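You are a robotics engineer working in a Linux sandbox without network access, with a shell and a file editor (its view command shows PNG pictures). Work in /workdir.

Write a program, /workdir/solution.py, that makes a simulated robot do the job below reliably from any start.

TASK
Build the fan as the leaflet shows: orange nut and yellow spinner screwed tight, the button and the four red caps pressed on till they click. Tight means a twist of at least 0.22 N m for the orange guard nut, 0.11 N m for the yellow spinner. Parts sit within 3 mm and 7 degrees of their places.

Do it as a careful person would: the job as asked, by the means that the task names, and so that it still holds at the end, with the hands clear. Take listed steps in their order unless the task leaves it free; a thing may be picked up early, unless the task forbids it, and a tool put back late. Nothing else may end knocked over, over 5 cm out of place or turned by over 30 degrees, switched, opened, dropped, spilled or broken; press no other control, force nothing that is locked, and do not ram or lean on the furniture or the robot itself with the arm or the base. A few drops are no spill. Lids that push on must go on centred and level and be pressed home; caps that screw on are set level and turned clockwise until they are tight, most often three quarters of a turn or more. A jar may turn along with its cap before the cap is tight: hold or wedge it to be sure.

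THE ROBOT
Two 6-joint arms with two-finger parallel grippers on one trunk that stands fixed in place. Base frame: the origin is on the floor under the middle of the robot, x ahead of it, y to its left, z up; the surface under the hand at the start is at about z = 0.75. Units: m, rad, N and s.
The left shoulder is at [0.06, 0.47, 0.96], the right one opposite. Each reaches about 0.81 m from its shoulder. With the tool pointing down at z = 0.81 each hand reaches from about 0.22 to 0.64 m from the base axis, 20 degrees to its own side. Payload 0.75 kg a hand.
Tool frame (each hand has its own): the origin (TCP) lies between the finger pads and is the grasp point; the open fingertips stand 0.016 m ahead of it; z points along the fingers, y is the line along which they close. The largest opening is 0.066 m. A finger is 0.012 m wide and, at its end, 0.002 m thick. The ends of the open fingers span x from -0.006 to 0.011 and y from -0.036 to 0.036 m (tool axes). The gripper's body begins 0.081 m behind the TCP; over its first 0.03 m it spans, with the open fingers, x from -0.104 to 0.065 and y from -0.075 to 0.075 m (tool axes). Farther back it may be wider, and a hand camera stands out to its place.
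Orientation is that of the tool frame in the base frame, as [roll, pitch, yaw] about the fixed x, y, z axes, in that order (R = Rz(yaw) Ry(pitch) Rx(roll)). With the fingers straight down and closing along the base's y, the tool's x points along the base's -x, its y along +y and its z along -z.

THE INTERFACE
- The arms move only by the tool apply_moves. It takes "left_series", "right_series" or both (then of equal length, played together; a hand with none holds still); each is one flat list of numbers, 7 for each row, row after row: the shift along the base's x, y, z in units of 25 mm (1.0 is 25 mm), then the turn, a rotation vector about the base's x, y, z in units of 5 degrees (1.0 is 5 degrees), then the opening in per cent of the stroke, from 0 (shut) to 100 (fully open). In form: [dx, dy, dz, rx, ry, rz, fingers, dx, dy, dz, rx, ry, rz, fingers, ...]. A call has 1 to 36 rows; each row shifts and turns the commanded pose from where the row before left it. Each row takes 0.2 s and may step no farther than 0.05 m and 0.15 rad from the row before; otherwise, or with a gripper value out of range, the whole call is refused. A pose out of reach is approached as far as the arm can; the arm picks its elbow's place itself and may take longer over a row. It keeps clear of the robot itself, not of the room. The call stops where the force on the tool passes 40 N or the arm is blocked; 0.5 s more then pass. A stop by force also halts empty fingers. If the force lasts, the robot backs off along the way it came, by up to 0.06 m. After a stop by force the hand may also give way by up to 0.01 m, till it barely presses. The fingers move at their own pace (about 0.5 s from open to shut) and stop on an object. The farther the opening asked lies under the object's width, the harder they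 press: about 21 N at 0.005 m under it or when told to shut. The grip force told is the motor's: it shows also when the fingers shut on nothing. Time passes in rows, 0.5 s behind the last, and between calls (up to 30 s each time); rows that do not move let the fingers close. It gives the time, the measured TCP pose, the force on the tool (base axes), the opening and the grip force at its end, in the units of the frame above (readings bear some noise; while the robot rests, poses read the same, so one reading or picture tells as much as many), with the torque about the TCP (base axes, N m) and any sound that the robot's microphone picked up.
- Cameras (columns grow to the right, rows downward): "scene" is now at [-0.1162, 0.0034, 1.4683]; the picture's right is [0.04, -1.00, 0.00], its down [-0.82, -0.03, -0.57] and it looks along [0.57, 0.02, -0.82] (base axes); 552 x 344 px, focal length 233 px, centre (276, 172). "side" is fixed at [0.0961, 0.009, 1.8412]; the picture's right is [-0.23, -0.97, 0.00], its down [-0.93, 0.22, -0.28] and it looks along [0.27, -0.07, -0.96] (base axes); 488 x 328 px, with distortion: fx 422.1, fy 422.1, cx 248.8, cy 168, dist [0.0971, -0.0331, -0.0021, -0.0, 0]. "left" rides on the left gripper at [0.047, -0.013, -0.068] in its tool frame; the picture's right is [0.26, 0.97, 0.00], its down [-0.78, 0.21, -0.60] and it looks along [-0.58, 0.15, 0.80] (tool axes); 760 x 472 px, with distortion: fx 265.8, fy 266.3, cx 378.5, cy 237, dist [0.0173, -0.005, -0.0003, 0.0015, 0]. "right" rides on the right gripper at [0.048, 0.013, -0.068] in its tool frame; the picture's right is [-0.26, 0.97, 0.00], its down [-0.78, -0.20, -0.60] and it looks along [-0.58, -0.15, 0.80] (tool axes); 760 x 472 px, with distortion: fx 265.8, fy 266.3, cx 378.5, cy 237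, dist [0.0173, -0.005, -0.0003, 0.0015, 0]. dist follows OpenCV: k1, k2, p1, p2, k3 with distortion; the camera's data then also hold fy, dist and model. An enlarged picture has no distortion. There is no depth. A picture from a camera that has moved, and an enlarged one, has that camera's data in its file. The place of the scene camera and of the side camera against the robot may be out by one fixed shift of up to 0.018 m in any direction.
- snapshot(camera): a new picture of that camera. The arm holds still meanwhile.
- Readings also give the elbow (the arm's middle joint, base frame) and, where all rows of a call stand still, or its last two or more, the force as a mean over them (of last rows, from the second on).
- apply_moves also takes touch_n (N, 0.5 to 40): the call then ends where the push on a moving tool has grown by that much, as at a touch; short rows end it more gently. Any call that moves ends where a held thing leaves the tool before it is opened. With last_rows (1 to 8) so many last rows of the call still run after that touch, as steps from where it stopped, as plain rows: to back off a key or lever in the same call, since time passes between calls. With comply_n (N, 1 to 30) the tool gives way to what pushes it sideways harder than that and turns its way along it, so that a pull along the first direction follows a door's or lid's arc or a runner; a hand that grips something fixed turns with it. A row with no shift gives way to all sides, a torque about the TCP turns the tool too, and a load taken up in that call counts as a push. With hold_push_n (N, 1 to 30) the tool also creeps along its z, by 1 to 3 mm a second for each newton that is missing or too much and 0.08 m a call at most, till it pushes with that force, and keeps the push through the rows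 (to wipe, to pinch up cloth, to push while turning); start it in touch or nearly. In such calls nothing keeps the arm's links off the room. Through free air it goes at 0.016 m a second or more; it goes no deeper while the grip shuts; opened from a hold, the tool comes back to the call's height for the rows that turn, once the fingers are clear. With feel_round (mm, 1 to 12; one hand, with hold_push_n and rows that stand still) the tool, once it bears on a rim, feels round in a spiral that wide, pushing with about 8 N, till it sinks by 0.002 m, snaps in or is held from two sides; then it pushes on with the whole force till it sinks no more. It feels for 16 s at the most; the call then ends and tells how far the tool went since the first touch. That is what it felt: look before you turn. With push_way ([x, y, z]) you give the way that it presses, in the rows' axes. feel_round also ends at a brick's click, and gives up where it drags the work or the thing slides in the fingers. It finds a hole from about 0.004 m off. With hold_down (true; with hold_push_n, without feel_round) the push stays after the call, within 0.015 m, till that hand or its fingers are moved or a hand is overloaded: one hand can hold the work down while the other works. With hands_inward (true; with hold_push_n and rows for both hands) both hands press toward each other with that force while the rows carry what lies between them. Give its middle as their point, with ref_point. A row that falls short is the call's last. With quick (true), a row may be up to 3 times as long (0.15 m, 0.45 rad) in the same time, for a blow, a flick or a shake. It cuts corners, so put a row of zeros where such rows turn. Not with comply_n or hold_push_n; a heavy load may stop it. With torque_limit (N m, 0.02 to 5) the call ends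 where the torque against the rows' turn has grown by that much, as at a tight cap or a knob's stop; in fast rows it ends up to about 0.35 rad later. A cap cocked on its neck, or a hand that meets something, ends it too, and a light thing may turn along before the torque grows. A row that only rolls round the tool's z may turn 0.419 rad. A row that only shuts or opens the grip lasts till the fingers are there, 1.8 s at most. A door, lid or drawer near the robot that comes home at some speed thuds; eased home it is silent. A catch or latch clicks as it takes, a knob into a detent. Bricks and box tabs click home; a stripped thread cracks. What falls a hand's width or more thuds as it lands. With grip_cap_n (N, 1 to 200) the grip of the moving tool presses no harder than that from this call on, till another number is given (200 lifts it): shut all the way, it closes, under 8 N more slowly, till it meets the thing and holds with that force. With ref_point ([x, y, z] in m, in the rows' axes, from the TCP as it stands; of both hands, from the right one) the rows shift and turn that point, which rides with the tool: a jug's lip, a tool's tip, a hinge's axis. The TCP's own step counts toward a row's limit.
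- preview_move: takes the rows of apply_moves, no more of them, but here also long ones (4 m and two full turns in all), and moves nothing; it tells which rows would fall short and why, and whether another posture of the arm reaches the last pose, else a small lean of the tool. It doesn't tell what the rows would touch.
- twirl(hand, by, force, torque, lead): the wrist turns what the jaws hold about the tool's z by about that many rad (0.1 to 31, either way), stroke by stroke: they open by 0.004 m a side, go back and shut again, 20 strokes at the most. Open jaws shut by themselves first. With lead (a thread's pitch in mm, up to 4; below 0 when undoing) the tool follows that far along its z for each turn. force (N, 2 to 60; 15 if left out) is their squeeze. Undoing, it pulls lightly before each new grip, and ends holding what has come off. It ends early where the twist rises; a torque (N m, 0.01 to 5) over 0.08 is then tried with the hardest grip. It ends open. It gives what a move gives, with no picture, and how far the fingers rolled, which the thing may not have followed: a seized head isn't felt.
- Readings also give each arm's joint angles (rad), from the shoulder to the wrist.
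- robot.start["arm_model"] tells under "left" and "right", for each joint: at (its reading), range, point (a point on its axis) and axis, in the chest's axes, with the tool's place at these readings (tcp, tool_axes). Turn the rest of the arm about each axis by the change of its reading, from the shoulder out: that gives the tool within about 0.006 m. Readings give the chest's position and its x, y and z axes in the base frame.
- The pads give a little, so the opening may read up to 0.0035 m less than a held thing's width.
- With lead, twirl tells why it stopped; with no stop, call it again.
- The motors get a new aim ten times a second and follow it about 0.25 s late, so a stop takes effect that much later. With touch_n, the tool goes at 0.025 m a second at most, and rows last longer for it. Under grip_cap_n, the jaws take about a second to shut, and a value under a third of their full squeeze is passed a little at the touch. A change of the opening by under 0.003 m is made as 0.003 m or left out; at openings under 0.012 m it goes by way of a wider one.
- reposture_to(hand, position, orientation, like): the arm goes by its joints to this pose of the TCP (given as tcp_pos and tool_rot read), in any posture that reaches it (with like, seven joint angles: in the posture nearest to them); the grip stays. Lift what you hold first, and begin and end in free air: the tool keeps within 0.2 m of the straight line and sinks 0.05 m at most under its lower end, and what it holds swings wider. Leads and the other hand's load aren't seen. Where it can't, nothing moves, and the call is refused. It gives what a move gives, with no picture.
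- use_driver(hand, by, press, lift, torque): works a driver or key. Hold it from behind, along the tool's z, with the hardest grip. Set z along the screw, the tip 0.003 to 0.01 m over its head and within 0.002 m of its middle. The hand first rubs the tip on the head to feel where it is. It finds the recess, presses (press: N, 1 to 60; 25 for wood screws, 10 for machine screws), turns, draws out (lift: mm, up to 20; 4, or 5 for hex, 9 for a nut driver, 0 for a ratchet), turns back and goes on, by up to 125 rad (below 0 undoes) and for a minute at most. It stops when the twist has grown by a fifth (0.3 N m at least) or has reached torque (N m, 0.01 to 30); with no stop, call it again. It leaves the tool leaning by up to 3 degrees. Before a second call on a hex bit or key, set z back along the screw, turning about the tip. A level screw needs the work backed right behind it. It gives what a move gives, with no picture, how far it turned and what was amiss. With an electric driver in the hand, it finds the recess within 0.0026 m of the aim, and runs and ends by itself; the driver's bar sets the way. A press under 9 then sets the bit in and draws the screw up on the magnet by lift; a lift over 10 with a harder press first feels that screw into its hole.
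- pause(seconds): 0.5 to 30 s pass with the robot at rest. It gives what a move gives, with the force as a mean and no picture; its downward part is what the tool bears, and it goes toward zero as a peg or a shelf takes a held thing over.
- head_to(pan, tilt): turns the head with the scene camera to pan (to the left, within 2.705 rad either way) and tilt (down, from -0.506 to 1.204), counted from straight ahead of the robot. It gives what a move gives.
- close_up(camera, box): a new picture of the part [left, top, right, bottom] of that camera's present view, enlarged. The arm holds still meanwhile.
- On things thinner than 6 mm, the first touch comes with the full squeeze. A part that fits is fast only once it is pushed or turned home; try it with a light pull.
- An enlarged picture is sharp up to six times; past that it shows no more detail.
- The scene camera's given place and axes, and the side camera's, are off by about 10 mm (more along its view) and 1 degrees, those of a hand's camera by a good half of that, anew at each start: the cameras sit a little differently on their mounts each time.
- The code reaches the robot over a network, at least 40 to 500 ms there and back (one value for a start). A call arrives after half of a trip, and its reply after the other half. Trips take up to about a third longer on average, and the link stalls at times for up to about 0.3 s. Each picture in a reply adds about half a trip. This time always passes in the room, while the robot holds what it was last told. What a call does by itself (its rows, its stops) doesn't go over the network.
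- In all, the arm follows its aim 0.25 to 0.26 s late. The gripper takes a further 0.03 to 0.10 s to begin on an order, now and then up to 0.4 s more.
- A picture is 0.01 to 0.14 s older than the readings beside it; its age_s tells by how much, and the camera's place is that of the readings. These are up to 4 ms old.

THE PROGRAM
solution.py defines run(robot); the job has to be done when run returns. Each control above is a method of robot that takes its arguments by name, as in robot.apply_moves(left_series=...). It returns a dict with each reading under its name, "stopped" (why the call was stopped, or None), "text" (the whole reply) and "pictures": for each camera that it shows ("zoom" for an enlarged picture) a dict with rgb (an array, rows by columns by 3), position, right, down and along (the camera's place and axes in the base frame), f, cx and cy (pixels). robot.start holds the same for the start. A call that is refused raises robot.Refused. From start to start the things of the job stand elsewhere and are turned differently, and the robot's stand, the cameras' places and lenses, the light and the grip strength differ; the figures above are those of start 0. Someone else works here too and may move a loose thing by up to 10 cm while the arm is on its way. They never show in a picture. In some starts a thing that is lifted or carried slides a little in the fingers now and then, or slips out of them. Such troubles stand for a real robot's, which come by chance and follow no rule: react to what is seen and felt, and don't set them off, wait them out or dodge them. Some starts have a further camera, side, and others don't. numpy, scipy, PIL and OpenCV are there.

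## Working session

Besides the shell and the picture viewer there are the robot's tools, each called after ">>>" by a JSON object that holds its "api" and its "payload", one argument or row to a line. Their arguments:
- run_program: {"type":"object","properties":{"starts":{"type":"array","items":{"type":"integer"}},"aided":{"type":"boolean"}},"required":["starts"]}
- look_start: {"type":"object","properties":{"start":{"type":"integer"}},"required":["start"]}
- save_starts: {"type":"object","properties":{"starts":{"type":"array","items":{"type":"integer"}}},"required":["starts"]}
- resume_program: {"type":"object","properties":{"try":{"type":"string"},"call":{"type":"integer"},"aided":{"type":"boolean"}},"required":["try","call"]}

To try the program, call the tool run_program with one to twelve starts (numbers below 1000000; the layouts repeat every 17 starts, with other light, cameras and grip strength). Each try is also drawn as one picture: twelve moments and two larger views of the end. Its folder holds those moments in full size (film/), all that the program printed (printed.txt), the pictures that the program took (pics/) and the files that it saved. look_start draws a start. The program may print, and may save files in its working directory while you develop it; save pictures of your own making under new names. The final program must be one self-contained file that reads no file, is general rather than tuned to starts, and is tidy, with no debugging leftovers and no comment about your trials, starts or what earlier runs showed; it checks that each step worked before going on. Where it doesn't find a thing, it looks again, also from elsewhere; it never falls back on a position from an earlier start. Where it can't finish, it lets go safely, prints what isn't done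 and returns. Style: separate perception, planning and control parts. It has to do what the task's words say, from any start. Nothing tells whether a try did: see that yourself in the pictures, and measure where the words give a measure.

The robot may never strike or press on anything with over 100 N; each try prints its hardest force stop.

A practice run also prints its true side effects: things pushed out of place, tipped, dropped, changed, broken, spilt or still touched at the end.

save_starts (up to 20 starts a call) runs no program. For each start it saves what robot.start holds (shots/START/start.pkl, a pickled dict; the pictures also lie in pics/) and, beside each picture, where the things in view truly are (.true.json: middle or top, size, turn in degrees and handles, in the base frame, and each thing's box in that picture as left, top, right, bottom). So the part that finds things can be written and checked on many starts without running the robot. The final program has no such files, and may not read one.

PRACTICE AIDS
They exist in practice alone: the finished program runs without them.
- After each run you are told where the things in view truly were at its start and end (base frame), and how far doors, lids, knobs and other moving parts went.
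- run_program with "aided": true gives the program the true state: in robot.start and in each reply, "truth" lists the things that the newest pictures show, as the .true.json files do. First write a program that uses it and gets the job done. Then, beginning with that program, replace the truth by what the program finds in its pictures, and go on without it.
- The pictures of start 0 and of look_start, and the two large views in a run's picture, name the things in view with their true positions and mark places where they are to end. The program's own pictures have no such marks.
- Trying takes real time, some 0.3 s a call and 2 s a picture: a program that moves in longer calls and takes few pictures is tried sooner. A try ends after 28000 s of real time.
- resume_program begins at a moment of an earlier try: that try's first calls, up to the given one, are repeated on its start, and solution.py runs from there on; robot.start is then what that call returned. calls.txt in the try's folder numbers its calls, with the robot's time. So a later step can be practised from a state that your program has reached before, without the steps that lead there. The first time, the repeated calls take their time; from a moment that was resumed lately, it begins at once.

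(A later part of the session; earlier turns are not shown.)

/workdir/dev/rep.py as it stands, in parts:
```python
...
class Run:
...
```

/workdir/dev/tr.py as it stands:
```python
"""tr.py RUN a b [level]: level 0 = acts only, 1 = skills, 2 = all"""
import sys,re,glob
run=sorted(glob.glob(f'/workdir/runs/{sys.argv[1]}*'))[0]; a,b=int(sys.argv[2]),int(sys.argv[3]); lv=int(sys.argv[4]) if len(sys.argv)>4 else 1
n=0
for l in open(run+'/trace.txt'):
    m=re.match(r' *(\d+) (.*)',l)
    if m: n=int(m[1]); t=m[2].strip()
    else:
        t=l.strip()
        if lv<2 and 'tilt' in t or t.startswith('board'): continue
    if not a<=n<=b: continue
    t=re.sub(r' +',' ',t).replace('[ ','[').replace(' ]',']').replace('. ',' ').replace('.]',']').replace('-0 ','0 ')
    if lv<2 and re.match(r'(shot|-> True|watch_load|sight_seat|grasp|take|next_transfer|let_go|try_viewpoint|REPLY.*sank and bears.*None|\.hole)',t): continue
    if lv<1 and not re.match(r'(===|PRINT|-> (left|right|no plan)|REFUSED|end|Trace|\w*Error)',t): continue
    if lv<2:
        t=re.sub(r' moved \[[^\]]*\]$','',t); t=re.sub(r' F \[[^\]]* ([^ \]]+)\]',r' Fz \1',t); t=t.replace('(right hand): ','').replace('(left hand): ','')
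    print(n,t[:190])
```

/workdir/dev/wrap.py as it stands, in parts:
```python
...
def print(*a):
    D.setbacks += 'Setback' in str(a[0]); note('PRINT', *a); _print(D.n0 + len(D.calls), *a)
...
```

```bash
cd /workdir && cp tmp/solution_084.py solution.py && python dev/tr.py 085_start150 520 730 1 2>&1 | cut -c1-210 | head -150
```

```text
520 creep left -0.1 miss [-0.2 -0.6 0.1] turn [-0.7 0.2 -0] Fz 0.7
521  0.56/188 front guard [376 87.8 919.6] tilt 2.0 yaw 146.5 err [2 -0.2 -0.4] tilt 2 yaw -34.0
521  0.59/196 front guard [376 87.7 919.6] tilt 2.0 yaw 146.4 err [2 -0.3 -0.4] tilt 2 yaw -34.0
521  0.59/195 front guard [376 87.7 919.6] tilt 2.0 yaw 146.4 err [2 -0.3 -0.4] tilt 2 yaw -34.0
521  0.07/22 front guard [375 88.4 904.3] tilt 6.1 yaw 143.8 err [1.6 -3.5 -15.9] tilt 2 yaw -34.0
521 -> held [29.3 -0.4 55.2] [-29.5 0.6 -49.1] o 38.2
521 ->
527 creep left 0.6 miss [0.8 1 -0.6] turn [1.6 0.2 -0] Fz 1.9
528 push 4.0 0.4 {'feel_round': 4.0} moved [-5.1 -9.6 -15.5 2.9 -1.5 0.5] Fz 0.6 ['[-0.0015, -0.0077, -0.0079]']
529 -> False
532 insert front guard [0 0 0]
540 creep left -3.5 miss [1.1 -0.3 3.5] turn [-0.6 0.2 -0.3] Fz 0.9
541  0.59/197 front guard [374.2 89.1 914.4] tilt 1.0 yaw 142.9 err [1.6 -0.6 -0.6] tilt 1 yaw -37.0
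541  0.59/198 front guard [374.2 89.1 914.4] tilt 1.0 yaw 142.9 err [1.6 -0.6 -0.6] tilt 1 yaw -37.0
541  0.56/180 front guard [374.2 89.1 914.4] tilt 1.0 yaw 142.9 err [1.6 -0.6 -0.6] tilt 1 yaw -37.0
541  0.10/29 front guard [374.6 90.6 903.8] tilt 3.3 yaw 141.9 err [2.6 1.8 -11.2] tilt 1 yaw -37.0
541 -> held [30.5 -0.5 54.1] [-31 0.6 -48.2] o 38.2
541 ->
546 creep left 0.1 miss [0 1 -0.1] turn [0.7 -0.4 0.3] Fz 1.5
547 push 4.0 0.4 {'feel_round': 4.0} moved [-2.1 -6.6 -8.3 1.7 -2.6 -2.9] Fz -0.6 ['[-0.0009, -0.0055, -0.0073]']
548 -> False
551 insert front guard [0 0 0]
558 creep left 0.0 miss [-0.1 0.6 -0] turn [-0.1 0.5 0.1] Fz -1.3
559  0.61/204 front guard [376.9 91 918.1] tilt 3.2 yaw 143.5 err [2 -1.2 -0.9] tilt 3 yaw -37.0
559  0.62/205 front guard [377 91 918.1] tilt 3.2 yaw 143.5 err [2.1 -1.2 -1] tilt 3 yaw -37.0
559  0.62/207 front guard [377 91 918.1] tilt 3.2 yaw 143.5 err [2.1 -1.2 -1] tilt 3 yaw -37.0
559  0.08/27 front guard [373.6 85.2 906.2] tilt 2.7 yaw 140.7 err [-1.4 -6.7 -12.9] tilt 3 yaw -37.0
559 -> held [28.6 -1 55.1] [-28.8 1.2 -49.5] o 38.4
559 ->
565 creep left 0.4 miss [0.6 0.7 -0.4] turn [-0.2 -0.1 -0.3] Fz 3.2
566 push 4.0 0.4 {'feel_round': 4.0} moved [-2.9 -5.8 -8.8 2.3 -1.6 -1.3] Fz 1.2 ['[-0.0032, -0.0069, -0.0079]']
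567 -> False
570 insert front guard [0 0 0]
575 creep left -0.1 miss [-0.2 0.5 0.1] turn [-0.7 0.3 0] Fz 1.6
576  0.62/207 front guard [377.2 89.9 918.4] tilt 2.7 yaw 144.8 err [2.3 -1.1 -0.6] tilt 3 yaw -35.0
576  0.62/204 front guard [377.2 89.9 918.4] tilt 2.7 yaw 144.7 err [2.3 -1.1 -0.6] tilt 3 yaw -35.0
576  0.62/205 front guard [377.2 89.9 918.4] tilt 2.7 yaw 144.8 err [2.3 -1.1 -0.6] tilt 3 yaw -35.0
576  0.11/37 front guard [378.3 92.8 910.3] tilt 0.6 yaw 144.3 err [4 2.8 -8.7] tilt 3 yaw -35.0
576 -> held [27.3 -2.1 55.2] [-27.5 2.6 -50.2] o 38.4
576 ->
580 creep left -0.3 miss [0.1 1.3 0.3] turn [0.5 -0.1 -0.2] Fz 2
581 push 4.0 0.4 {'feel_round': 4.0} moved [-0.1 -0.4 -8 1.7 -3.3 -0.4] Fz -0.1 ['[-0.0004, -0.0006, -0.0073]']
582 -> False
585 insert front guard [0 0 0]
593 creep left -2.0 miss [0.7 -0.6 2] turn [-0.6 0.5 0.1] Fz 0.2
594  0.58/176 front guard [374.1 93.1 914.1] tilt 3.9 yaw 143.0 err [1.4 -0.8 -1] tilt 4 yaw -37.0
594  0.59/179 front guard [374 93.1 914] tilt 3.9 yaw 143.0 err [1.4 -0.8 -1] tilt 4 yaw -37.0
594  0.59/178 front guard [374.1 93.1 914.1] tilt 3.9 yaw 143.0 err [1.4 -0.8 -1] tilt 4 yaw -37.0
594  0.23/72 front guard [377.5 93.7 905.2] tilt 0.9 yaw 141.4 err [4.2 2 -9.9] tilt 4 yaw -37.0
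594 -> held [26.6 -0.5 58.1] [-25.6 0.5 -51.3] o 38.2
594 ->
599 creep left -0.6 miss [0.9 -0.4 0.6] turn [0.1 0 -0.1] Fz 5
600 push 4.0 0.4 {'feel_round': 4.0} moved [-2.3 -2 -5.9 0.6 -0.3 0.2] Fz -1.8 ['[-0.0019, -0.0015, -0.0058]']
601 -> False
603 PRINT Setback: the front guard does not go onto its seat.
603 recover
606 === act 14 cpu 150 wall 1417
606 put_back
606 set_down [552 -283.2 757] [-0.8 2.9 64.2]
608  0.62/205 front guard [553.2 -282.7 792.7] tilt 5.7 yaw 47.9 err [4 0.9 -3.4] tilt 6 yaw -132.0
608  0.62/206 front guard [553.2 -282.7 792.7] tilt 5.7 yaw 47.9 err [4 0.9 -3.4] tilt 6 yaw -132.0
608  0.62/203 front guard [553.2 -282.7 792.7] tilt 5.7 yaw 47.9 err [4 1 -3.4] tilt 6 yaw -132.0
608  0.62/206 front guard [553.2 -282.7 792.7] tilt 5.7 yaw 47.9 err [4 1 -3.4] tilt 6 yaw -132.0
608 -> held [23.2 -0.9 59.6] [-21.7 1.1 -53] o 38.2
617 creep left -2.5 miss [-0.2 0.8 2.5] turn [-0.3 0 0.1] Fz 0.4
618 push 2 {} moved [-0.3 -0.2 -4.5 0.1 -0.4 0.2] Fz 5.1 []
623  0.54/222 front guard [551.8 -283.7 752.5] tilt 3.7 yaw 47.5 err [3.8 0.7 -3.6] tilt 3 yaw -133.0
623  0.54/222 front guard [551.8 -283.7 752.5] tilt 3.7 yaw 47.5 err [3.8 0.7 -3.6] tilt 3 yaw -133.0
623 === act 15 cpu 151 wall 1432
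623 survey
628  0.99/70 cap [300.7 -150.7 757] tilt 0.4 yaw 0.0 err [1.7 -1.7 -0] tilt 0
628  1.00/42 cap [331.1 -263.9 757.1] tilt 0.6 yaw -0.0 err [2.1 -1 0.1] tilt 0
628  1.00/64 cap [512.9 -110.8 757.2] tilt 0.6 yaw 0.0 err [0.8 0.1 0.2] tilt 0
628  1.00/66 cap [478.1 -120.1 757.2] tilt 0.2 yaw -0.1 err [1.1 -0.2 0.2] tilt 0
628  0.50/285 front guard [552.4 -284.2 752.6] tilt 3.4 yaw 47.5 err [4.1 0.3 -3.4] tilt 3 yaw -133.0
628  0.11/99 rear guard [373.4 90.3 851.8] tilt 0.1 yaw 148.2 err [13.4 2.4 0.2] tilt 1 yaw 156.0
628  0.81/753 rear guard [361.2 86.3 851.2] tilt 0.8 yaw 156.3 err [0.8 -1.7 -0.4] tilt 1 yaw 156.0
628 ->
628 plan_station
628 -> [362.5 86.4 756.2] (10s)
628 -> right front guard [551.8 -283.7 752.5] tilt 3.7 yaw 47.5 err [3.8 0.7 -3.6] tilt 3 yaw -133.0 tilt 28 cost 2.4 step 5 (10s)
630  0.58/210 front guard [552.2 -283.8 752.3] tilt 3.7 yaw 47.5 err [4.1 0.6 -3.7] tilt 3 yaw -133.0
630  0.57/211 front guard [552.2 -283.8 752.3] tilt 3.7 yaw 47.5 err [4.1 0.6 -3.8] tilt 3 yaw -133.0
636 creep left -0.7 miss [1 0.4 0.7] turn [-0.1 -0.3 0.1] Fz 1.6
637 shut 38.4
640  0.59/182 front guard [550.2 -285.5 794.9] tilt 3.8 yaw 47.8 err [4.2 -0.1 -3.2] tilt 3 yaw -133.0
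640  0.59/181 front guard [550.2 -285.5 794.9] tilt 3.8 yaw 47.8 err [4.2 -0.1 -3.2] tilt 3 yaw -133.0
640  0.59/182 front guard [550.2 -285.5 794.9] tilt 3.8 yaw 47.8 err [4.2 -0.1 -3.2] tilt 3 yaw -133.0
640  0.10/36 front guard [548.5 -279.2 788.3] tilt 7.4 yaw 48.6 err [1.5 11.5 -9.9] tilt 3 yaw -133.0
640 -> held [27.7 0.1 56.5] [-27 0 -50.5] o 38.4
640 bring_home front guard
641 REPLY 33 the held thing left the tool; None
641 PRINT Setback: the right arm stopped: stopped in row 33 the held thing left the tool; the commanded pose is now the measured one.
641 recover
641 === act 16 cpu 163 wall 1463
641 survey
647  1.00/71 cap [300.6 -150.7 756.9] tilt 0.3 yaw 0.0 err [1.6 -1.7 -0.1] tilt 0
647  1.00/42 cap [331.1 -263.9 757.1] tilt 0.7 yaw -0.0 err [2.1 -1 0.1] tilt 0
647  0.24/15 cap [512.3 -111.9 756.9] tilt 0.3 yaw -0.0 err [0.2 -0.9 -0.1] tilt 0
647  1.00/66 cap [476 -118.8 755.3] tilt 0.4 yaw -0.0 err [3 -0.8 -1.7] tilt 0
647  0.83/743 rear guard [360.8 86.2 851.6] tilt 0.7 yaw 156.3 err [0.5 -1.8 -0] tilt 1 yaw 156.0
647  0.37/355 front guard [590.3 -123.6 760.6] tilt 1.0 yaw 22.0 err [48.7 -7.8 1.6] tilt 175 yaw -158.0
647  0.54/550 rear guard [552.9 -117.2 762.3] tilt 4.0 yaw 22.5 err [194.7 -205.8 -89.3] tilt 1 yaw 156.0
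647  0.04/40 rear guard [590.7 -122.9 757] tilt 3.4 yaw 19.6 err [231.9 -211.9 -94.6] tilt 1 yaw 156.0
647  0.11/93 front guard [590.9 -27.3 757.2] tilt 1.4 yaw 29.0 err [49.5 88.9 -1.9] tilt 175 yaw -158.0
647  0.09/73 front guard [588.3 -200 757.7] tilt 1.9 yaw 67.5 err [45.6 -84.7 -1.3] tilt 175 yaw -158.0
647  0.09/79 front guard [539.9 -16.3 757.8] tilt 2.8 yaw 29.5 err [-3.5 100 -1.2] tilt 175 yaw -158.0
647  0.07/61 front guard [620.5 -171.7 756.8] tilt 0.6 yaw 7.8 err [78.7 -55.9 -2.2] tilt 175 yaw -158.0
647  0.06/59 front guard [628.8 -74.3 757.3] tilt 1.4 yaw 74.1 err [87.4 42.1 -1.7] tilt 175 yaw -158.0
647  0.01/11 front guard [328.1 -18.1 757.9] tilt 1.8 yaw 25.5 err [-214.6 97.4 -1.2] tilt 175 yaw -158.0
647 .s 0.31/20 cap [512.3 -112.4 757.1] tilt 0.0 yaw 0.0 err [0.3 -1.5 0.1] tilt 0
649  0.45/149 front guard [594.6 -97.9 761.1] tilt 1.3 yaw 21.9 err [52.1 17.8 2.1] tilt 175 yaw -158.0
649  0.09/30 rear guard [591.4 -95.2 753] tilt 3.1 yaw 24.1 err [232.7 -183.7 -98.7] tilt 1 yaw 156.0
651 .s 0.64/14 cap [513.2 -111.6 757.2] tilt 0.0 yaw -0.0 err [1.2 -0.6 0.2] tilt 0
653 .s 0.40/59 cap [513.5 -110.6 756.5] tilt 0.1 yaw 0.0 err [1.5 0.4 -0.5] tilt 0
653  0.57/82 cap [514.7 -110.9 755.5] tilt 0.4 yaw 3.5 err [2.8 0 -1.5] tilt 0
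656 .s 0.30/8 cap [330.1 -246.4 765.9] tilt 89.4 yaw 34.5 err [7.6 22.8 -0] tilt 0
656 .s 0.26/6 cap [297.5 -119.4 765.4] tilt 89.6 yaw -102.4 err [1.4 21 -0.5] tilt 0
663 .s 0.48/18 cap [523.5 -115.4 764.8] tilt 90.7 yaw -19.1 err [2.7 -2.3 -1.4] tilt 0
671 .s 0.38/12 cap [507.7 -120.4 765] tilt 90.0 yaw 172.7 err [-3.5 -0.4 -1] tilt 0
676 .s 0.47/7 cap [477.7 -94.7 757.1] tilt 0.0 yaw -0.0 err [4.7 23.3 0.1] tilt 0
678 ->
691  0.36/21 cap [512.9 -110.7 759.1] tilt 9.4 yaw -1.3 err [-0.3 -0.5 2] tilt 0
691  0.20/3 cap [515.5 -111.7 753.9] tilt 8.3 yaw -3.3 err [3 -1.9 -3.2] tilt 0
691  0.73/16 cap [512.5 -111 759.6] tilt 7.2 yaw -3.2 err [-0.5 -0.6 2.5] tilt 0
691  0.00/0 cap [512.9 -110.7 759.1] tilt 9.4 yaw -1.3 err [-0.3 -0.5 2] tilt 0
691  0.00/0 cap [512.9 -110.7 759.1] tilt 9.4 yaw -1.3 err [-0.3 -0.5 2] tilt 0
691  0.20/4 cap [514.4 -111 756.4] tilt 9.7 yaw -0.4 err [1.5 -1.2 -0.8] tilt 0
691  0.56/14 cap [515.2 -110.5 755.8] tilt 4.7 yaw -0.1 err [2.9 -0.2 -1.2] tilt 0
691  0.00/0 cap [512.9 -110.7 759.1] tilt 9.4 yaw -1.3 err [-0.3 -0.5 2] tilt 0
691  0.00/0 cap [512.9 -110.7 759.1] tilt 9.4 yaw -1.3 err [-0.3 -0.5 2] tilt 0
691  0.46/11 cap [510.1 -110.8 758.2] tilt 10.9 yaw 4.9 err [-2.7 -1.3 1] tilt 0
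691  0.40/6 cap [517.3 -109.8 756.3] tilt 7.6 yaw -4.7 err [4.5 0.3 -0.8] tilt 0
691  0.00/0 cap [512.9 -110.7 759.1] tilt 9.4 yaw -1.3 err [-0.3 -0.5 2] tilt 0
691  0.00/0 cap [512.9 -110.7 759.1] tilt 9.4 yaw -1.3 err [-0.3 -0.5 2] tilt 0
691  0.42/5 cap [518.1 -109.9 752.2] tilt 7.9 yaw 0.7 err [6 -0.1 -4.9] tilt 0
691  0.36/10 cap [513.1 -110.4 756.8] tilt 8.2 yaw 6.7 err [2.1 -0.1 -0.3] tilt 0
691  0.42/8 cap [517 -110 752.6] tilt 8.3 yaw 2.0 err [4.4 -0.2 -4.5] tilt 0
691  0.36/9 cap [515 -111.6 759.7] tilt 16.3 yaw -1.2 err [0.5 -1 2.4] tilt 0
691  0.00/0 cap [512.9 -110.7 759.1] tilt 9.4 yaw -1.3 err [-0.3 -0.5 2] tilt 0
691  0.50/6 cap [515.5 -109.9 757.4] tilt 7.9 yaw 2.5 err [2.6 0.3 0.3] tilt 0
691  0.36/20 cap [513.4 -110.6 759.1] tilt 9.1 yaw -10.6 err [0.7 -0.9 2] tilt 0
691  0.19/3 cap [516.3 -111.8 753.8] tilt 8.2 yaw -3.5 err [3.9 -2 -3.3] tilt 0
691  0.68/15 cap [512.4 -110.7 759.8] tilt 9.4 yaw -3.8 err [-0.8 -0.5 2.7] tilt 0
691  0.00/0 cap [512.9 -110.7 759.1] tilt 9.4 yaw -1.3 err [-0.3 -0.5 2] tilt 0
691  0.00/0 cap [512.9 -110.7 759.1] tilt 9.4 yaw -1.3 err [-0.3 -0.5 2] tilt 0
691  0.20/4 cap [513.6 -110.8 758.1] tilt 9.5 yaw -1.6 err [0.5 -0.8 1] tilt 0
691  0.31/9 cap [512.8 -110.4 758.8] tilt 11.7 yaw -2.4 err [-0.5 -0.7 1.7] tilt 0
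691  0.00/0 cap [512.9 -110.7 759.1] tilt 9.4 yaw -1.3 err [-0.3 -0.5 2] tilt 0
691  0.00/0 cap [512.9 -110.7 759.1] tilt 9.4 yaw -1.3 err [-0.3 -0.5 2] tilt 0
```

View /workdir/runs/085_start150/film.png

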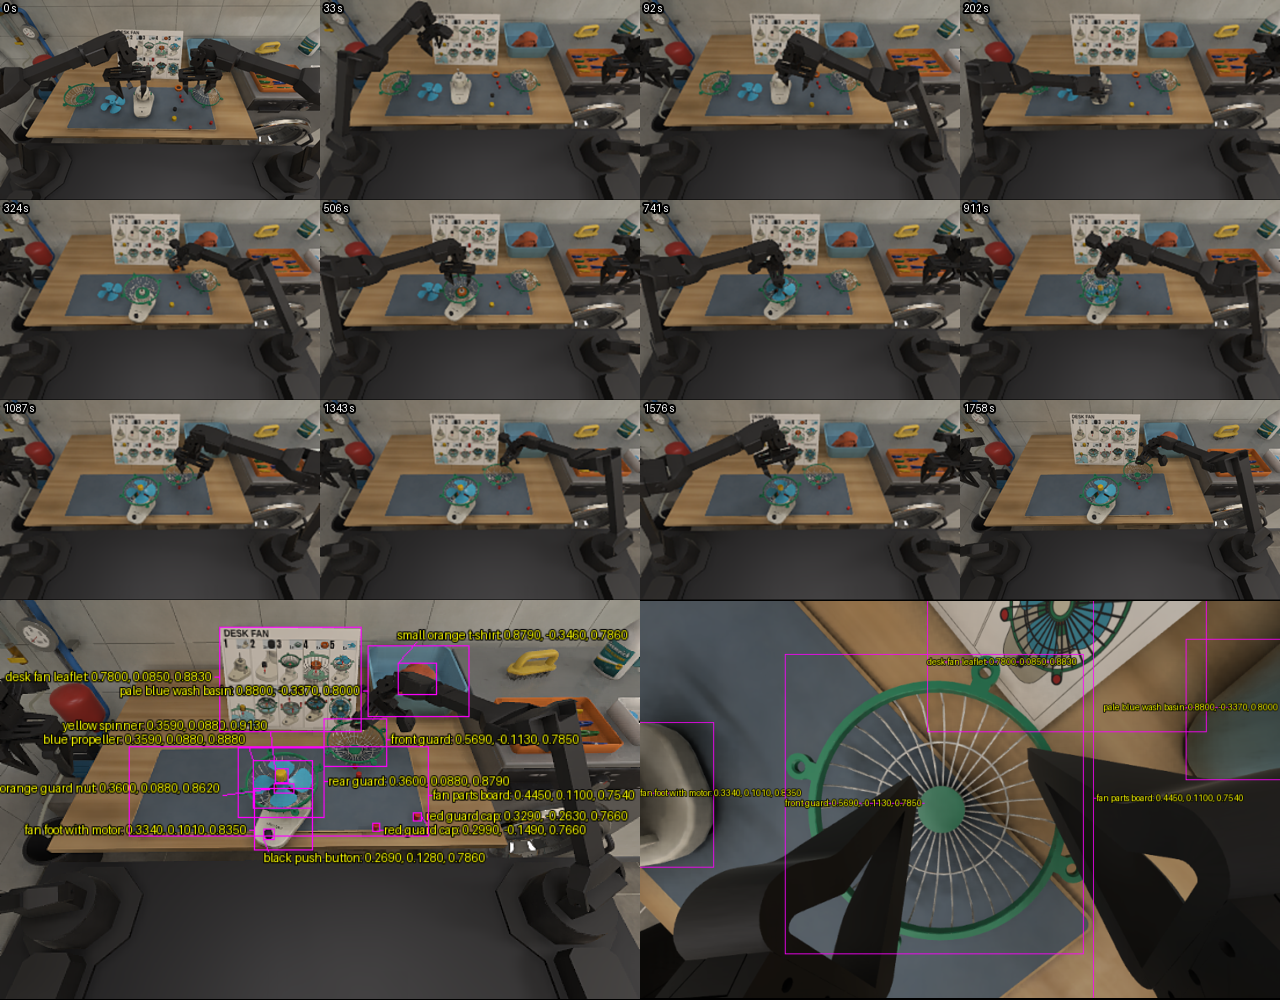

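```bash
cd /workdir && python dev/tr.py 085_start150 478 520 2 2>&1 | cut -c1-190 | head -120
```

```text
480 === act 12 cpu 145 wall 1227
480 height_on_seat spinner
482 shot 60 left 2
482  0.95/393 rear guard [375.8 88.1 849.4] tilt 0.4 yaw 143.7 err [2 -2 -3.2] tilt 0 yaw 143.0 moved [-1.7 -3.6 -2.6 0.2 0.3 -2]
482  0.90/218 spinner [375.8 87.8 896.7] tilt 1.8 yaw 142.6 err [2.5 -2.4 -5.8] tilt 0 moved [-0.3 -0.1 -8.5 0.7 -1.9 0.4]
482 -> -0.0027
482 === act 13 cpu 145 wall 1228
482 next_transfer
482 -> right front guard [536.6 -269.5 753.4] tilt 4.4 yaw 28.7 err [3.5 0.6 -2.7] tilt 4 yaw -152.0 tilt 28 cost 2.0 step 5
482 take right front guard [536.6 -269.5 753.4] tilt 4.4 yaw 28.7 err [3.5 0.6 -2.7] tilt 4 yaw -152.0 tilt 28 cost 2.0 step 5
482 grasp right front guard [536.6 -269.5 753.4] tilt 4.4 yaw 28.7 err [3.5 0.6 -2.7] tilt 4 yaw -152.0 tilt 28 cost 2.0 step 5
485 shot 61 right 1
485  0.59/236 front guard [536.6 -269 753.6] tilt 4.5 yaw 28.9 err [3.6 1.1 -2.5] tilt 4 yaw -152.0 moved [9.1 -10.1 -3.4 3.9 2.2 0.2]
485  0.59/236 front guard [536.6 -269 753.6] tilt 4.5 yaw 28.9 err [3.6 1.1 -2.5] tilt 4 yaw -152.0 moved [0 0.5 0.2 0 0.3 0.2]
491 creep left 0.4 miss [0.5 -0.1 -0.2] turn [0.4 -0.5 0.1] F [-8.9 -5 1.5]
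492 shut 38.4 moved [0.6 -0.1 0]
492 -> True
494 watch_load
495 shot 62 right 1
495  0.56/191 front guard [537.4 -270.6 799.3] tilt 4.7 yaw 29.0 err [3.6 0.5 -2.8] tilt 4 yaw -152.0 moved [0.1 0.5 0.2 0 0.1 0.2]
495  0.57/194 front guard [537.4 -270.6 799.3] tilt 4.7 yaw 29.0 err [3.6 0.5 -2.8] tilt 4 yaw -152.0 moved [0.1 0.5 0.2 0 0.2 0.2]
495  0.56/193 front guard [537.4 -270.6 799.3] tilt 4.7 yaw 29.0 err [3.6 0.5 -2.8] tilt 4 yaw -152.0 moved [0.1 0.5 6.2 0 0.2 0.2]
495  0.56/193 front guard [537.4 -270.6 799.3] tilt 4.7 yaw 29.0 err [3.6 0.5 -2.8] tilt 4 yaw -152.0 moved [0.1 0.5 12.2 0 0.2 0.2]
495 -> held [27.9 0.4 58] [-27 -0.5 -50.5] o 38.4
495 -> True
495 bring_home front guard
496 sight_seat front guard
496 watch_load
497 shot 63 right 1
497  0.60/202 front guard [374.5 89.3 952.6] tilt 0.1 yaw 143.8 err [1.6 -0.7 -0.4] tilt 0 yaw -37.0 moved [-0.1 -0.1 0 -0.1 0 0.1]
497  0.62/207 front guard [374.5 89.3 952.6] tilt 0.1 yaw 143.8 err [1.6 -0.7 -0.4] tilt 0 yaw -37.0 moved [-0.1 -0.1 0 -0.1 0 0.1]
497  0.62/207 front guard [374.5 89.3 952.6] tilt 0.1 yaw 143.8 err [1.6 -0.7 -0.4] tilt 0 yaw -37.0 moved [-0.1 -0.1 6 -0.1 0 0.1]
497  0.63/209 front guard [374.5 89.3 952.6] tilt 0.1 yaw 143.8 err [1.6 -0.7 -0.4] tilt 0 yaw -37.0 moved [-0.1 -0.1 12 -0.1 0 0.1]
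497 -> held [28 0.5 58] [-27 -0.5 -50.5] o 38.4
497 ->
497  0.58/191 rear guard [375.4 90 851.4] tilt 0.4 yaw 143.5 err [1.5 -0.1 -1.2] tilt 0 yaw 143.0 moved [-0.4 1.9 -0.6 0.3 0.2 -0.1]
498 insert front guard [0 0 0]
504 creep left -1.1 miss [-0.6 0.2 1.1] turn [0.1 -0.3 0] F [10.9 18 2.8]
504 sight_seat front guard
504 watch_load
505 shot 64 right 1
505  0.60/201 front guard [376.4 89.8 916.7] tilt 0.6 yaw 143.1 err [1.6 -0.4 -0.3] tilt 0 yaw -37.0 moved [0 0 0 0 0 -0.3]
505  0.60/201 front guard [376.4 89.8 916.7] tilt 0.6 yaw 143.1 err [1.6 -0.4 -0.3] tilt 0 yaw -37.0 moved [0 0 0 0 0 -0.3]
505  0.60/201 front guard [376.4 89.8 916.7] tilt 0.6 yaw 143.1 err [1.6 -0.4 -0.3] tilt 0 yaw -37.0 moved [0 0 6 0 0 -0.3]
505  0.44/145 front guard [375.6 88.6 916.3] tilt 1.7 yaw 143.7 err [0.5 -2.2 -0.7] tilt 0 yaw -37.0 moved [-0.8 -1.2 11.6 1.3 -0.7 0.3]
505 -> held [28 0.5 58] [-27 -0.5 -50.5] o 38.4
505 ->
508 creep left 0.0 miss [1.2 1 -0] turn [0.2 -0.5 -0.2] F [11.2 19.2 1.4]
509 push 4.0 0.4 {'feel_round': 4.0} moved [-7.4 -4.6 -15.7 3.6 -0.9 5] F [-7.5 -3.2 5.7] ['[-0.0044, -0.0015, -0.0036]']
510 -> False
513 insert front guard [0 0 0]
520 creep left -0.1 miss [-0.2 -0.6 0.1] turn [-0.7 0.2 -0] F [8.2 13.1 0.7]
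520 sight_seat front guard
520 watch_load
```

```bash
cd /workdir && cat src/f_track.py
```

```text
# ======================================================================================
# Perception: finding the parts and the fan
# ======================================================================================

LEAST_SCORE = {FOOT: 0.35, REAR: 0.2, FRONT: 0.13, GUARDS: 0.13, PROPELLER: 0.45, NUT: 0.22, SPINNER: 0.35,
               BUTTON: 0.25, CAP: 0.35}
LEAST_SHARE = 0.4
LEVEL = np.array([0.4, 0.4, 5]) * DEG       # how far a part that stands on the board may be turned from a guess


def lying_pose(kind):
    """A part on its side over the origin, its top towards x."""
    return pose([-kind.height / 2, 0, kind.radius], rot_y(np.pi / 2))


def middle_of(kind, place):
    return apply(place, kind.height / 2 * UP)


def is_near(kind, place, other, turn):
    """Whether two poses of a part are the same, but for the errors of measuring and for this much of a turn."""
    turned = length(difference(place, other)[3:]) if kind.period else angle_between(place[:3, 2], other[:3, 2])
    return length(middle_of(kind, place) - middle_of(kind, other)) < 10 * MM and turned < turn


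def settled(kind, place):
    """Where a part ends up on the board once it is let go at a pose just over it."""
    if tilt_of(place) < 1:
        return lifted(righted(place), BOARD_TOP - place[2, 3])
    return pose(np.r_[middle_of(kind, place)[:2], BOARD_TOP], rot_z(heading(place[:3, 2]))) @ lying_pose(kind)


def end_for_end(kind, place):
    return place @ pose(kind.height * UP, rot_y(np.pi))


def unrolled(place):
    """A round part's pose. If it lies on its side, it is rolled so that its x points down."""
    return place @ turns_about_z(heading(-place[2])) if abs(place[2, 2]) < 0.5 else place


def stances(kind, point, world):
    """The ways in which a small part may rest over a point, likeliest first, as (pose, doubt of the turn) pairs."""
    beyond, doubt = world.beyond_board(point), 6 * MM
    if beyond < doubt:
        yield pose(np.r_[point[:2], BOARD_TOP]), LEVEL * [1, 1, 0.01]
    if beyond > kind.radius - doubt:
        yield pose(np.r_[point[:2], TABLE_TOP]), LEVEL * [1, 1, 0.01]
    if -doubt < beyond < kind.radius + doubt:
        outwards = unit([world.beyond_board(point + 1e-3 * axis) - beyond for axis in np.eye(3)])
        slope = np.arcsin((BOARD_TOP - TABLE_TOP) / (1.4 * kind.radius))
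        leaning = pose(rotation=rot(np.cross(UP, outwards) * slope))
        middle = np.r_[point[:2], TABLE_TOP + kind.radius * np.sin(slope) + kind.height / 2 * np.cos(slope)]
        yield shifted(leaning, middle - middle_of(kind, leaning)), np.array([10, 10, 0.05]) * DEG
    for yaw in np.arange(12) * 30 * DEG:
        yield pose(np.r_[point[:2], world.floor(point)], rot_z(yaw)) @ lying_pose(kind), np.array([2, 2, 15]) * DEG


def settle_small(shot, kind, point, world, others):
    """Fits a small part that was seen over a point, whichever way it rests."""
    best = None
    for rank, (guess, turn) in enumerate(stances(kind, point, world)):
        fit = measure(shot, kind, guess, others, np.array([5, 5, 1]) * MM, turn, 5 * MM)
        if tilt_of(guess) > 1:      # the flatter a part is, the less likely it is to lie on its side
            fit.share -= 0.08 * kind.radius / kind.height
        if best is None or fit.share > best.share + 0.02:
            best = fit
        if best.share > 0.93 and rank == 0:
            break
    return best


def hole_contrast(shot, place, height):
    """How much the middle of one end of a knob stands out from the ring around it. A bright one may be a gleam."""
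    rings = [np.c_[circle(radius, 16), np.full(16, height)] for radius in (1 * MM, 2.2 * MM, 5 * MM, 6 * MM)]
    rgb = shot.colours(apply(place, np.array(rings)))[0]
    darker = np.log(np.median(rgb[2:].sum(-1)) + 20) - np.log(rgb[:2].sum(-1) + 20)
    return float(np.maximum(darker, -0.4 * darker).mean())


def right_way_round(shot, kind, place):
    """Turns a knob's pose end for end if the end that faces the camera shows that it is the other one."""
    facing_share = unit(shot.camera[:3, 3] - middle_of(kind, place)) @ place[:3, 2]
    if kind is NUT:     # its ends look alike, and it is too flat to roll over
        return end_for_end(kind, place) if place[2, 2] < -0.5 else place
    if abs(facing_share) < 0.3:
        return place
    top_shows = facing_share > 0
    holed = hole_contrast(shot, place, kind.height * top_shows) > 0.2
    return end_for_end(kind, place) if holed == top_shows else place


def fit_candidate(shot, kind, place, world, others):
    """Fits a part at a place that a search has turned up."""
    if kind in SMALL:
        return settle_small(shot, kind, place[:3, 3], world, others)
    astride = world.beyond_board(place[:3, 3]) > -kind.radius and kind is not FOOT
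    shift, turn = np.array([5, 5, 3 if astride else 1]) * MM, 4 * DEG if astride else LEVEL
    return measure(shot, kind, place, others, shift, turn, 7 * MM)


def refit(shot, world, part):
    """The best fit for a loose part that should be near its known place; None if nothing like it shows there."""
    kind, others = part.kind, world.without(part).parts
    point = middle_of(kind, part.place)
    floor = np.r_[point[:2], world.floor(point)]
    yaws = heading(part.place[:3, 0]) + np.arange(-3, 4) * 4 * DEG if kind.period else None
    found = [place for score, place in search(shot, kind, floor, (0.025, 0.025), yaws) if score > LEAST_SCORE[kind]]
    if kind in SMALL:
        found = sorted(found, key=lambda place: length(place[:2, 3] - point[:2])) + [pose(floor)]
    fits = [fit_candidate(shot, kind, place, world, others) for place in found[:1] if not world.is_astray(part)]
    if not fits or fits[0].share < 0.9:
        fits.append(measure(shot, kind, part.place, others, 4 * MM, 5 * DEG, 6 * MM))
        fits[-1].share -= 0.05
    best = max(fits, key=lambda fit: fit.share)
    return best if best.share > LEAST_SHARE + 0.15 * (kind in SMALL) else None


def refind(shot, world, part):
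    """The present pose of a loose part, turned like its known one where it looks the same; None if it is gone."""
    fit, kind = refit(shot, world, part), part.kind
    if fit is None or kind not in SMALL:
        return fit and fit.place
    place = fit.place if fit.place[:3, 2] @ part.place[:3, 2] > -0.7 else end_for_end(kind, fit.place)
    if not part.inspected or not is_near(kind, place, part.place, 30 * DEG):
        place = right_way_round(shot, kind, place)
    return unrolled(pose(place[:3, 3], rot_between(part.place[:3, 2], place[:3, 2]) @ part.place[:3, :3]))


def still_there(shot, world, part):
    fit = measure(shot, part.kind, part.place, world.without(part).parts, 1.5 * MM, 1 * DEG, 4 * MM)
    return fit.share > (0.7 if part.kind in SMALL else 0.35 if part.kind is FRONT else 0.5)


def accounted_for(shot, kind, place, parts):
    """Whether what was found at a place lies within one of these parts, or in line with one as the camera sees it."""
    eye, point = shot.camera[:3, 3], middle_of(kind, place)
    for part in parts:
        middle = middle_of(part.kind, part.place)
        if part.kind is not FOOT and length(middle - point) < 0.7 * max(part.kind.radius, kind.radius) + 6 * MM:
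            return True
        aside = length(np.cross(middle - eye, unit(point - eye)))
        if part.kind.paint == kind.paint and aside < part.kind.radius + 5 * MM:
            return True
    ray = apply(inverse(shot.camera), point)
    return bool(first_hits(ray[None] / ray[2], shot.bodies(parts))[0][0] < ray[2]) and kind in SMALL


def missing_kinds(world):
    return [kind for kind in (REAR, PROPELLER, FRONT, NUT, SPINNER, CAP, BUTTON)
            for _ in range(sum(s.kind is kind for s in world.steps_left) - sum(p.kind is kind for p in world.loose))]


def is_other_guard(shot, world, kind, fit):
    """Whether a fit of one guard is rather a view of the other one."""
    other = {REAR: FRONT, FRONT: REAR}.get(kind)
    rival = other and refit(shot, world, Part(other, settled(other, fit.place)))
    return bool(rival) and rival.share > fit.share + 0.05


def find_missing(shot, world, kinds, least=0.5):
    """Adds to the world whichever of its missing parts of these kinds the shot shows."""
    for kind in kinds:
        for score, place in search(shot, kind, world.board[:3, 3], BOARD_HALF + [0.07, 0.14]):
            if kind not in missing_kinds(world) or score < LEAST_SCORE[kind]:
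                break
            if not accounted_for(shot, kind, place, world.parts):
                fit = fit_candidate(shot, kind, place, world, world.parts)
                if fit.share > (0.3 if kind is FRONT else least) and not is_other_guard(shot, world, kind, fit):
                    world.loose.append(Part(kind, fit.place))


def as_one(parts):
    """Parts as one kind, in the frame of the first."""
    frame = inverse(parts[0].place)
    return Kind("group", joined(*((part.kind.mesh, frame @ part.place) for part in parts)), parts[0].kind.paint)


def track_fan(shot, world, within, load=(), least=LEAST_SHARE):
    """Brings the fan's pose up to date, which may be this far off. Tells whether the fan was found."""
    anchor = world.on_fan(REAR) or world.foot
    kind = GUARDS if world.on_fan(FRONT) else anchor.kind
    others = [part for part in (*world.parts, *load) if part is not anchor and (kind, part.kind) != (GUARDS, FRONT)]
    guess = righted(anchor.place)
    guess[2, 3] = BOARD_TOP + (anchor.kind is REAR) * STEPS[1].home[2, 3]
    shift, turn, reach = np.array([3, 3, 1]) * MM, LEVEL, 3 * MM
    if within > 5 * MM:
        turns = min(kind.period / 2, 25 * within if kind is FOOT else 12 * within)
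        yaws = heading(guess[:3, 0]) + np.arange(-turns, turns, 0.06)
        found = search(shot, kind, guess[:3, 3], (within, within), yaws)
        if not found or found[0][0] < 0.5 * LEAST_SCORE[kind]:
            return False
        guess, reach = found[0][1], 6 * MM
        moved = guess @ inverse(anchor.place)
        others = [Part(part.kind, moved @ part.place) if part in world.fan else part for part in others]
    elif any(part.kind in (REAR, FRONT) for part in load):
        shift, turn, reach, least = np.array([1, 1, 0.7]) * MM, 0.5 * DEG, 2 * MM, 0.25
    shape = as_one([anchor, world.on_fan(FRONT)]) if kind is GUARDS else kind
    fit = measure(shot, shape, guess, others, shift, turn, reach)
    yaw = rear_turn(shot, fit.place, [*world.loose, *load]) if anchor.kind is REAR else 0
    if abs(yaw) > 1 * DEG:
        turned = fit.place @ pose(rotation=rot_z(yaw))
        caps = [part for part in world.fan if part.kind is CAP]
        others = [Part(CAP, turned @ inverse(guess) @ part.place) if part in caps else part for part in others]
        fit = max(fit, measure(shot, shape, turned, others, shift, turn, reach), key=lambda fit: fit.share)
    if fit.share < least or fit.share * fit.count < 16:
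        return False
    world.move_fan(fit.place @ inverse(anchor.place))
    return True


def locate_fan(shot, world, load=()):
    """Tracks the fan in ever wider bounds, in case it has been moved. Failing that, a poorer match in place will do."""
    return (any(track_fan(shot, world, within, load) for within in (4 * MM, 25 * MM, 125 * MM))
            or track_fan(shot, world, 4 * MM, load, 0.8 * LEAST_SHARE))


def seated_pose(shot, world, step, known):
    """The pose of a part that was last known to be about on its seat; None if it does not show there."""
    seat, play, best = world.seat(step), 0.6 if step.kind in SMALL else 2, None
    over = inverse(seat) @ known
    yaws = heading(over[:3, 0]) + np.arange(0, 90 if step.kind is PROPELLER else 1, 6) * DEG
    shift, turn = np.array([play, play, 4]) * MM, np.array([2, 2, 3]) * DEG
    tries = [(seat @ pose(over[2, 3] * UP, rot_z(yaw)), 1, 0) for yaw in yaws]
    for guess, scale, handicap in tries + [(known, 1, 0.1), (known, 2.5, 0.15)] * (step.kind not in SMALL):
        fit = measure(shot, step.kind, guess, world.parts, scale * shift, scale * turn, scale * 4 * MM)
        best = fit if best is None or fit.share > best.share + handicap else best
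        if best.share > 0.8:
            break
    return best.place if best.share > LEAST_SHARE else None


def is_seated(step, error):
    """Whether a part with this pose in the frame of its home is on its seat, though perhaps not yet fastened."""
    tilt, turn = (7 * DEG, np.inf) if step.kind in SMALL or step.kind is PROPELLER else (2.2 * DEG, 4 * DEG)
    return (length(error[:2, 3]) < 3.5 * MM and error[2, 3] < step.rest + 3.5 * MM and tilt_of(error) < tilt
            and abs(heading(error[:3, 0])) < turn)


def held_pose(shot, kind, held, others):
    """A held part's pose in the tool frame; None if it does not show. It may have drooped, slid or tipped there."""
    shift, turn = np.array([3, 0.4, 3]) * MM, np.array([1, 5, 2]) * DEG
    if kind is REAR:
        shift, turn = np.array([5, 2, 8]) * MM, np.array([6, 6, 3]) * DEG
    if kind in SMALL:
        moved = [pose(PAD, rot_y(angle)) @ pose(-PAD) @ held for angle in (-20 * DEG, 20 * DEG)]
    else:
        moved = [inverse(shot.tool) @ lifted(shot.tool @ held, -depth) for depth in (6 * MM, 12 * MM)]
    best = None
    for guess, scale, handicap in [(held, 1, 0), (held, 3, 0.03)] + [(guess, 1.5, 0.1) for guess in moved]:
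        cover = spread(scale * shift, scale * turn, shot.tool[:3, :3])
        fit = measure_with(shot, kind, shot.tool @ guess, others, cover, scale * 4 * MM)
        best = fit if best is None or fit.share > best.share + handicap else best
        if best.share > 0.85:
            break
    return inverse(shot.tool) @ best.place if best.share > LEAST_SHARE else None
```

```bash
cd /workdir && sed -n 1,80p dev/rep.py; cat > tmp/t150.py <<'E'
exec(open('/workdir/dev/rep.py').read())
r=Run('085_start150'); C=r.L['calls']
for i in list(range(503,530)):
    n,k,rep=C[i]
    t=rep.get('truth') or []
    s=''
    for o in (t if isinstance(t,list) else []):
        if o.get('name') in ('rear guard','front guard','fan foot with motor'):
            s+=' | %s %s %s'%(o['name'][:5],np.round(np.array(o.get('middle'))*1000,1),o.get('turn_deg',o.get('turned')))
    print(i+1,n,{a:b for a,b in k.items() if 'series' not in a and a in('hold_push_n','feel_round')},np.round(np.array(rep.get('right_tcp_pos',[0]))*1000,1),rep.get('right_ft_force'),s)
print(C[508][2]['text'][:900])
E
python tmp/t150.py 2>&1 | cut -c1-260
```

```text
"""Replays shots of a run offline."""
exec(open('/workdir/dev/off.py').read())
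_w=open('/workdir/dev/wrap.py').read()
exec(_w[_w.index('KINDS ='):_w.index('RESUME =')]); exec(_w[_w.index('def load_world'):_w.index('def dump_lens')]); exec(_w[_w.index('def load_job'):_w.index('def patch')])
class Rb: start={}
class Run:
    def __init__(s,name):
        s.dir=sorted(glob.glob(f'/workdir/runs/{name}*'))[0]; s.L=pickle.load(open(s.dir+'/log.pkl','rb'))
        s.files=[f for f in sorted(glob.glob(s.dir+'/pics/*.png'),key=lambda f:(int(os.path.basename(f).split('_')[0]),f)) if not os.path.basename(f).startswith('000_')]
        s.n0=s.L.get('n0',0)
        if s.n0: s.files=s.files[len(s.files)-sum(len(r['pictures']) if 'pictures' in r else 0 for n,k,r in s.L['calls']):] if 0 else [f for f in s.files if os.path.basename(f).split('_')[0]!=os.path.basename(s.files[0]).split('_')[0]]
    def index(s,call): return min(range(len(s.L['shots'])),key=lambda i:abs(s.L['shots'][i]['state']['call']-call))
    def pic(s,k):
        f=s.files[k]; d=json.load(open(f[:-4]+'.json')); d['rgb']=cv2.imread(f)[:,:,::-1]; return d
    def shot(s,call):
        d=s.L['shots'][s.index(call)]; j=load_job(Rb,d['state']); lens=j.scene if d['camera']=='scene' else j.arms[d['camera']].lens
        return j,lens.shot([View(s.pic(d['first']+k),lens.gains) for k in range(d['count'])],d['opening'])
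    def after(s,call):
        c=s.L['shots'][s.index(call)]['state']['call']
        return load_job(Rb,min([d for d in s.L['states']+[x['state'] for x in s.L['shots']] if d['call']>=c and d is not s.L['shots'][s.index(call)]['state']],key=lambda d:d['call']))
    def truth(s,call):
        for n,k,r in s.L['calls'][:call-s.n0][::-1]:
            if n=='snapshot' and r.get('truth'): return r['truth']
def overlay(shot,parts,v=-1,scale=1,others=()):
    view=shot.views[v]; items=[]
    for p in parts:
        pl=inverse(shot.camera)@p.place; o=outline_of(view,p.kind.mesh,pl,shot.bodies([q for q in [*parts,*others] if q is not p]))
        if len(o.edges)<3: continue
        pts,px,n=o.locate(p.kind.mesh,pl); span=int(np.clip(.6*MM*view.f/np.median(pts[:,2]),2,70)); off,clear=find_edges(o,px,n,span)
        good=(clear>.3)&(np.abs(off)<3*np.hypot(.35,.07*MM*view.f/pts[:,2])); items+=[(px[good],(0,255,0)),(px[~good],(255,0,255))]
    return draw(view,items,scale)
Traceback (most recent call last):
  File "/workdir/tmp/t150.py", line 9, in <module>
    s+=' | %s %s %s'%(o['name'][:5],np.round(np.array(o.get('middle'))*1000,1),o.get('turn_deg',o.get('turned')))
                                             ~~~~~~~~~~~~~~~~~~~~~~~~~^~~~~
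TypeError: unsupported operand type(s) for *: 'NoneType' and 'int'
```

```bash
cd /workdir && cat > tmp/t150.py <<'E'
exec(open('/workdir/dev/rep.py').read())
r=Run('085_start150'); C=r.L['calls']
print(str(C[504][2].get('truth'))[:700])
print(C[508][2]['text'][:1200])
E
python tmp/t150.py 2>&1 | cut -c1-1300; sed -n 1,150p dev/wrap.py | grep -n "truth" 
```

```text
[{'name': 'fan foot with motor', 'centre': [0.35, 0.109, 0.835], 'size': [0.127, 0.191, 0.156], 'yaw': -127.0, 'tilt': 0, 'foot_top_z': [0.757, 0.913]}, {'name': 'rear guard', 'centre': [0.374, 0.09, 0.88], 'size': [0.176, 0.176, 0.055], 'yaw': 143.0, 'tilt': 0, 'foot_top_z': [0.852, 0.907]}, {'name': 'blue propeller', 'centre': [0.374, 0.09, 0.888], 'size': [0.142, 0.142, 0.028], 'yaw': 161.0, 'tilt': 0, 'foot_top_z': [0.874, 0.902]}, {'name': 'front guard', 'centre': [0.375, 0.09, 0.945], 'size': [0.176, 0.176, 0.056], 'yaw': -37.0, 'tilt': 0, 'foot_top_z': [0.917, 0.974]}, {'name': 'black push button', 'centre': [0.293, 0.15, 0.788], 'size': [0.022, 0.022, 0.017], 'yaw': 45.0, 'tilt': 0, 
time_s: 818.7
left_tcp_pos: [0.2815, 0.5139, 1.0389]
left_tool_rot: [3.028, -0.007, 3.1]
left_ft_force: [1.1, -0.6, 0.8]
left_mean force: [1.28, -0.37, 0.1]
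left_torque: [0.0, 0.03, 0.07]
left_opening: 0.0415
left_finger_force: 0.2
left_joint angles: [-0.096, -0.449, 0.0, 2.082, -0.113, 1.501, -0.131]
left_elbow: [-0.0159, 0.463, 1.2563]
right_tcp_pos: [0.3697, 0.0762, 0.962]
right_tool_rot: [3.046, 0.555, -1.936]
right_ft_force: [-7.5, -3.2, 5.7]
right_mean force: [1.8, 6.32, 6.2]
right_torque: [-0.09, -0.11, 0.06]
right_opening: 0.0382
right_finger_force: 32.4
right_joint angles: [0.99, 0.654, 0.0, 1.021, 0.255, 0.956, -0.339]
right_elbow: [0.1861, -0.278, 1.1621]
right joints allow a turn about the tool's z of: [3.316, -2.618]
the right tool went since the first touch: [-0.0044, -0.0015, -0.0036]
chest position: [-0.0002, 0.0004, 0.9599]
chest axes: [[1.0, 0.0, 0.0002], [0.0, 1.0, -0.0001], [-0.0002, 0.0001, 1.0]]
head pan, tilt: [0.0, 0.962]
12:    calls = []; shots = []; states = []; lines = []; pics = 0; job = None; truth = []; n0 = 0; depth = 0; t0 = time.time(); setbacks = 0
29:                readings={k: v for k, v in j.link.readings.items() if k not in ('pictures', 'truth', 'text')})
57:    if r.get('truth') is not None and name in ('snapshot',): D.truth = r['truth']
62:    for t in D.truth:
```

```bash
cd /workdir && cat > tmp/t150.py <<'E'
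exec(open('/workdir/dev/rep.py').read())
r=Run('085_start150'); C=r.L['calls']
for i in list(range(494,602)):
    n,k,rep=C[i]
    if n!='snapshot': continue
    s=''
    for o in rep.get('truth') or []:
        if o['name'] in ('rear guard','front guard'):
            s+=' | %s %s yaw %s tilt %s'%(o['name'][:5],o['centre'],o['yaw'],o['tilt'])
    print(i+1,s)
E
python tmp/t150.py 2>&1 | cut -c1-200; grep -h -A3 "insert front guard" /dev/null; for d in runs/08[35]_*; do n=$(grep -c "insert front guard" $d/trace.txt); echo -n "$(basename $d | cut -c10-):$n "; done; echo; sed -n 1,200p src/d_world.py | grep -n "Step(" -A1
```

```text
495  | rear  [0.374, 0.09, 0.88] yaw 143.0 tilt 0 | front [0.535, -0.273, 0.83] yaw -152.0 tilt 4
497  | rear  [0.374, 0.09, 0.88] yaw 143.0 tilt 0 | front [0.373, 0.09, 0.981] yaw -37.0 tilt 0
505  | rear  [0.374, 0.09, 0.88] yaw 143.0 tilt 0 | front [0.375, 0.09, 0.945] yaw -37.0 tilt 0
521  | rear  [0.366, 0.088, 0.88] yaw 151.0 tilt 0 | front [0.374, 0.089, 0.948] yaw -34.0 tilt 2
541  | rear  [0.36, 0.088, 0.879] yaw 156.0 tilt 1 | front [0.373, 0.09, 0.943] yaw -37.0 tilt 1
559  | rear  [0.36, 0.088, 0.879] yaw 156.0 tilt 1 | front [0.374, 0.091, 0.947] yaw -37.0 tilt 3
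576  | rear  [0.36, 0.088, 0.879] yaw 156.0 tilt 1 | front [0.374, 0.09, 0.947] yaw -35.0 tilt 3
594  | rear  [0.36, 0.088, 0.879] yaw 156.0 tilt 1 | front [0.373, 0.092, 0.943] yaw -37.0 tilt 4
119:1 120:2 121:1 122:1 123:1 124:1 125:1 126:1 127:1 128:1 129:1 130:1 143:1 144:1 145:1 146:1 147:1 148:1 149:1 150:6 151:1 152:1 153:1 154:1 
20:STEPS = [Step(BUTTON, pose(PEG + 2 * MM * UP), 8 * MM, 8 * MM, 3 * MM, 14, clicks=True),
21:         Step(REAR, pose(95 * MM * UP), 61 * MM, 17.5 * MM),
22:         Step(NUT, pose(98.1 * MM * UP), 57.9 * MM, 14.4 * MM, 5.4 * MM, twist=0.35),
23:         Step(PROPELLER, pose(117 * MM * UP), 39 * MM, 39 * MM),
24:         Step(SPINNER, pose(145 * MM * UP), 11 * MM, 11 * MM, 5.5 * MM, twist=0.2),
25:         Step(FRONT, pose(137.1 * MM * UP), 30 * MM, 12.7 * MM),
26:         *(Step(CAP, lifted(on_pin_circle(angle), 141 * MM), 8.8 * MM, 8.8 * MM, 3 * MM, 10, clicks=True)
27-           for angle in PIN_ANGLES)]
```

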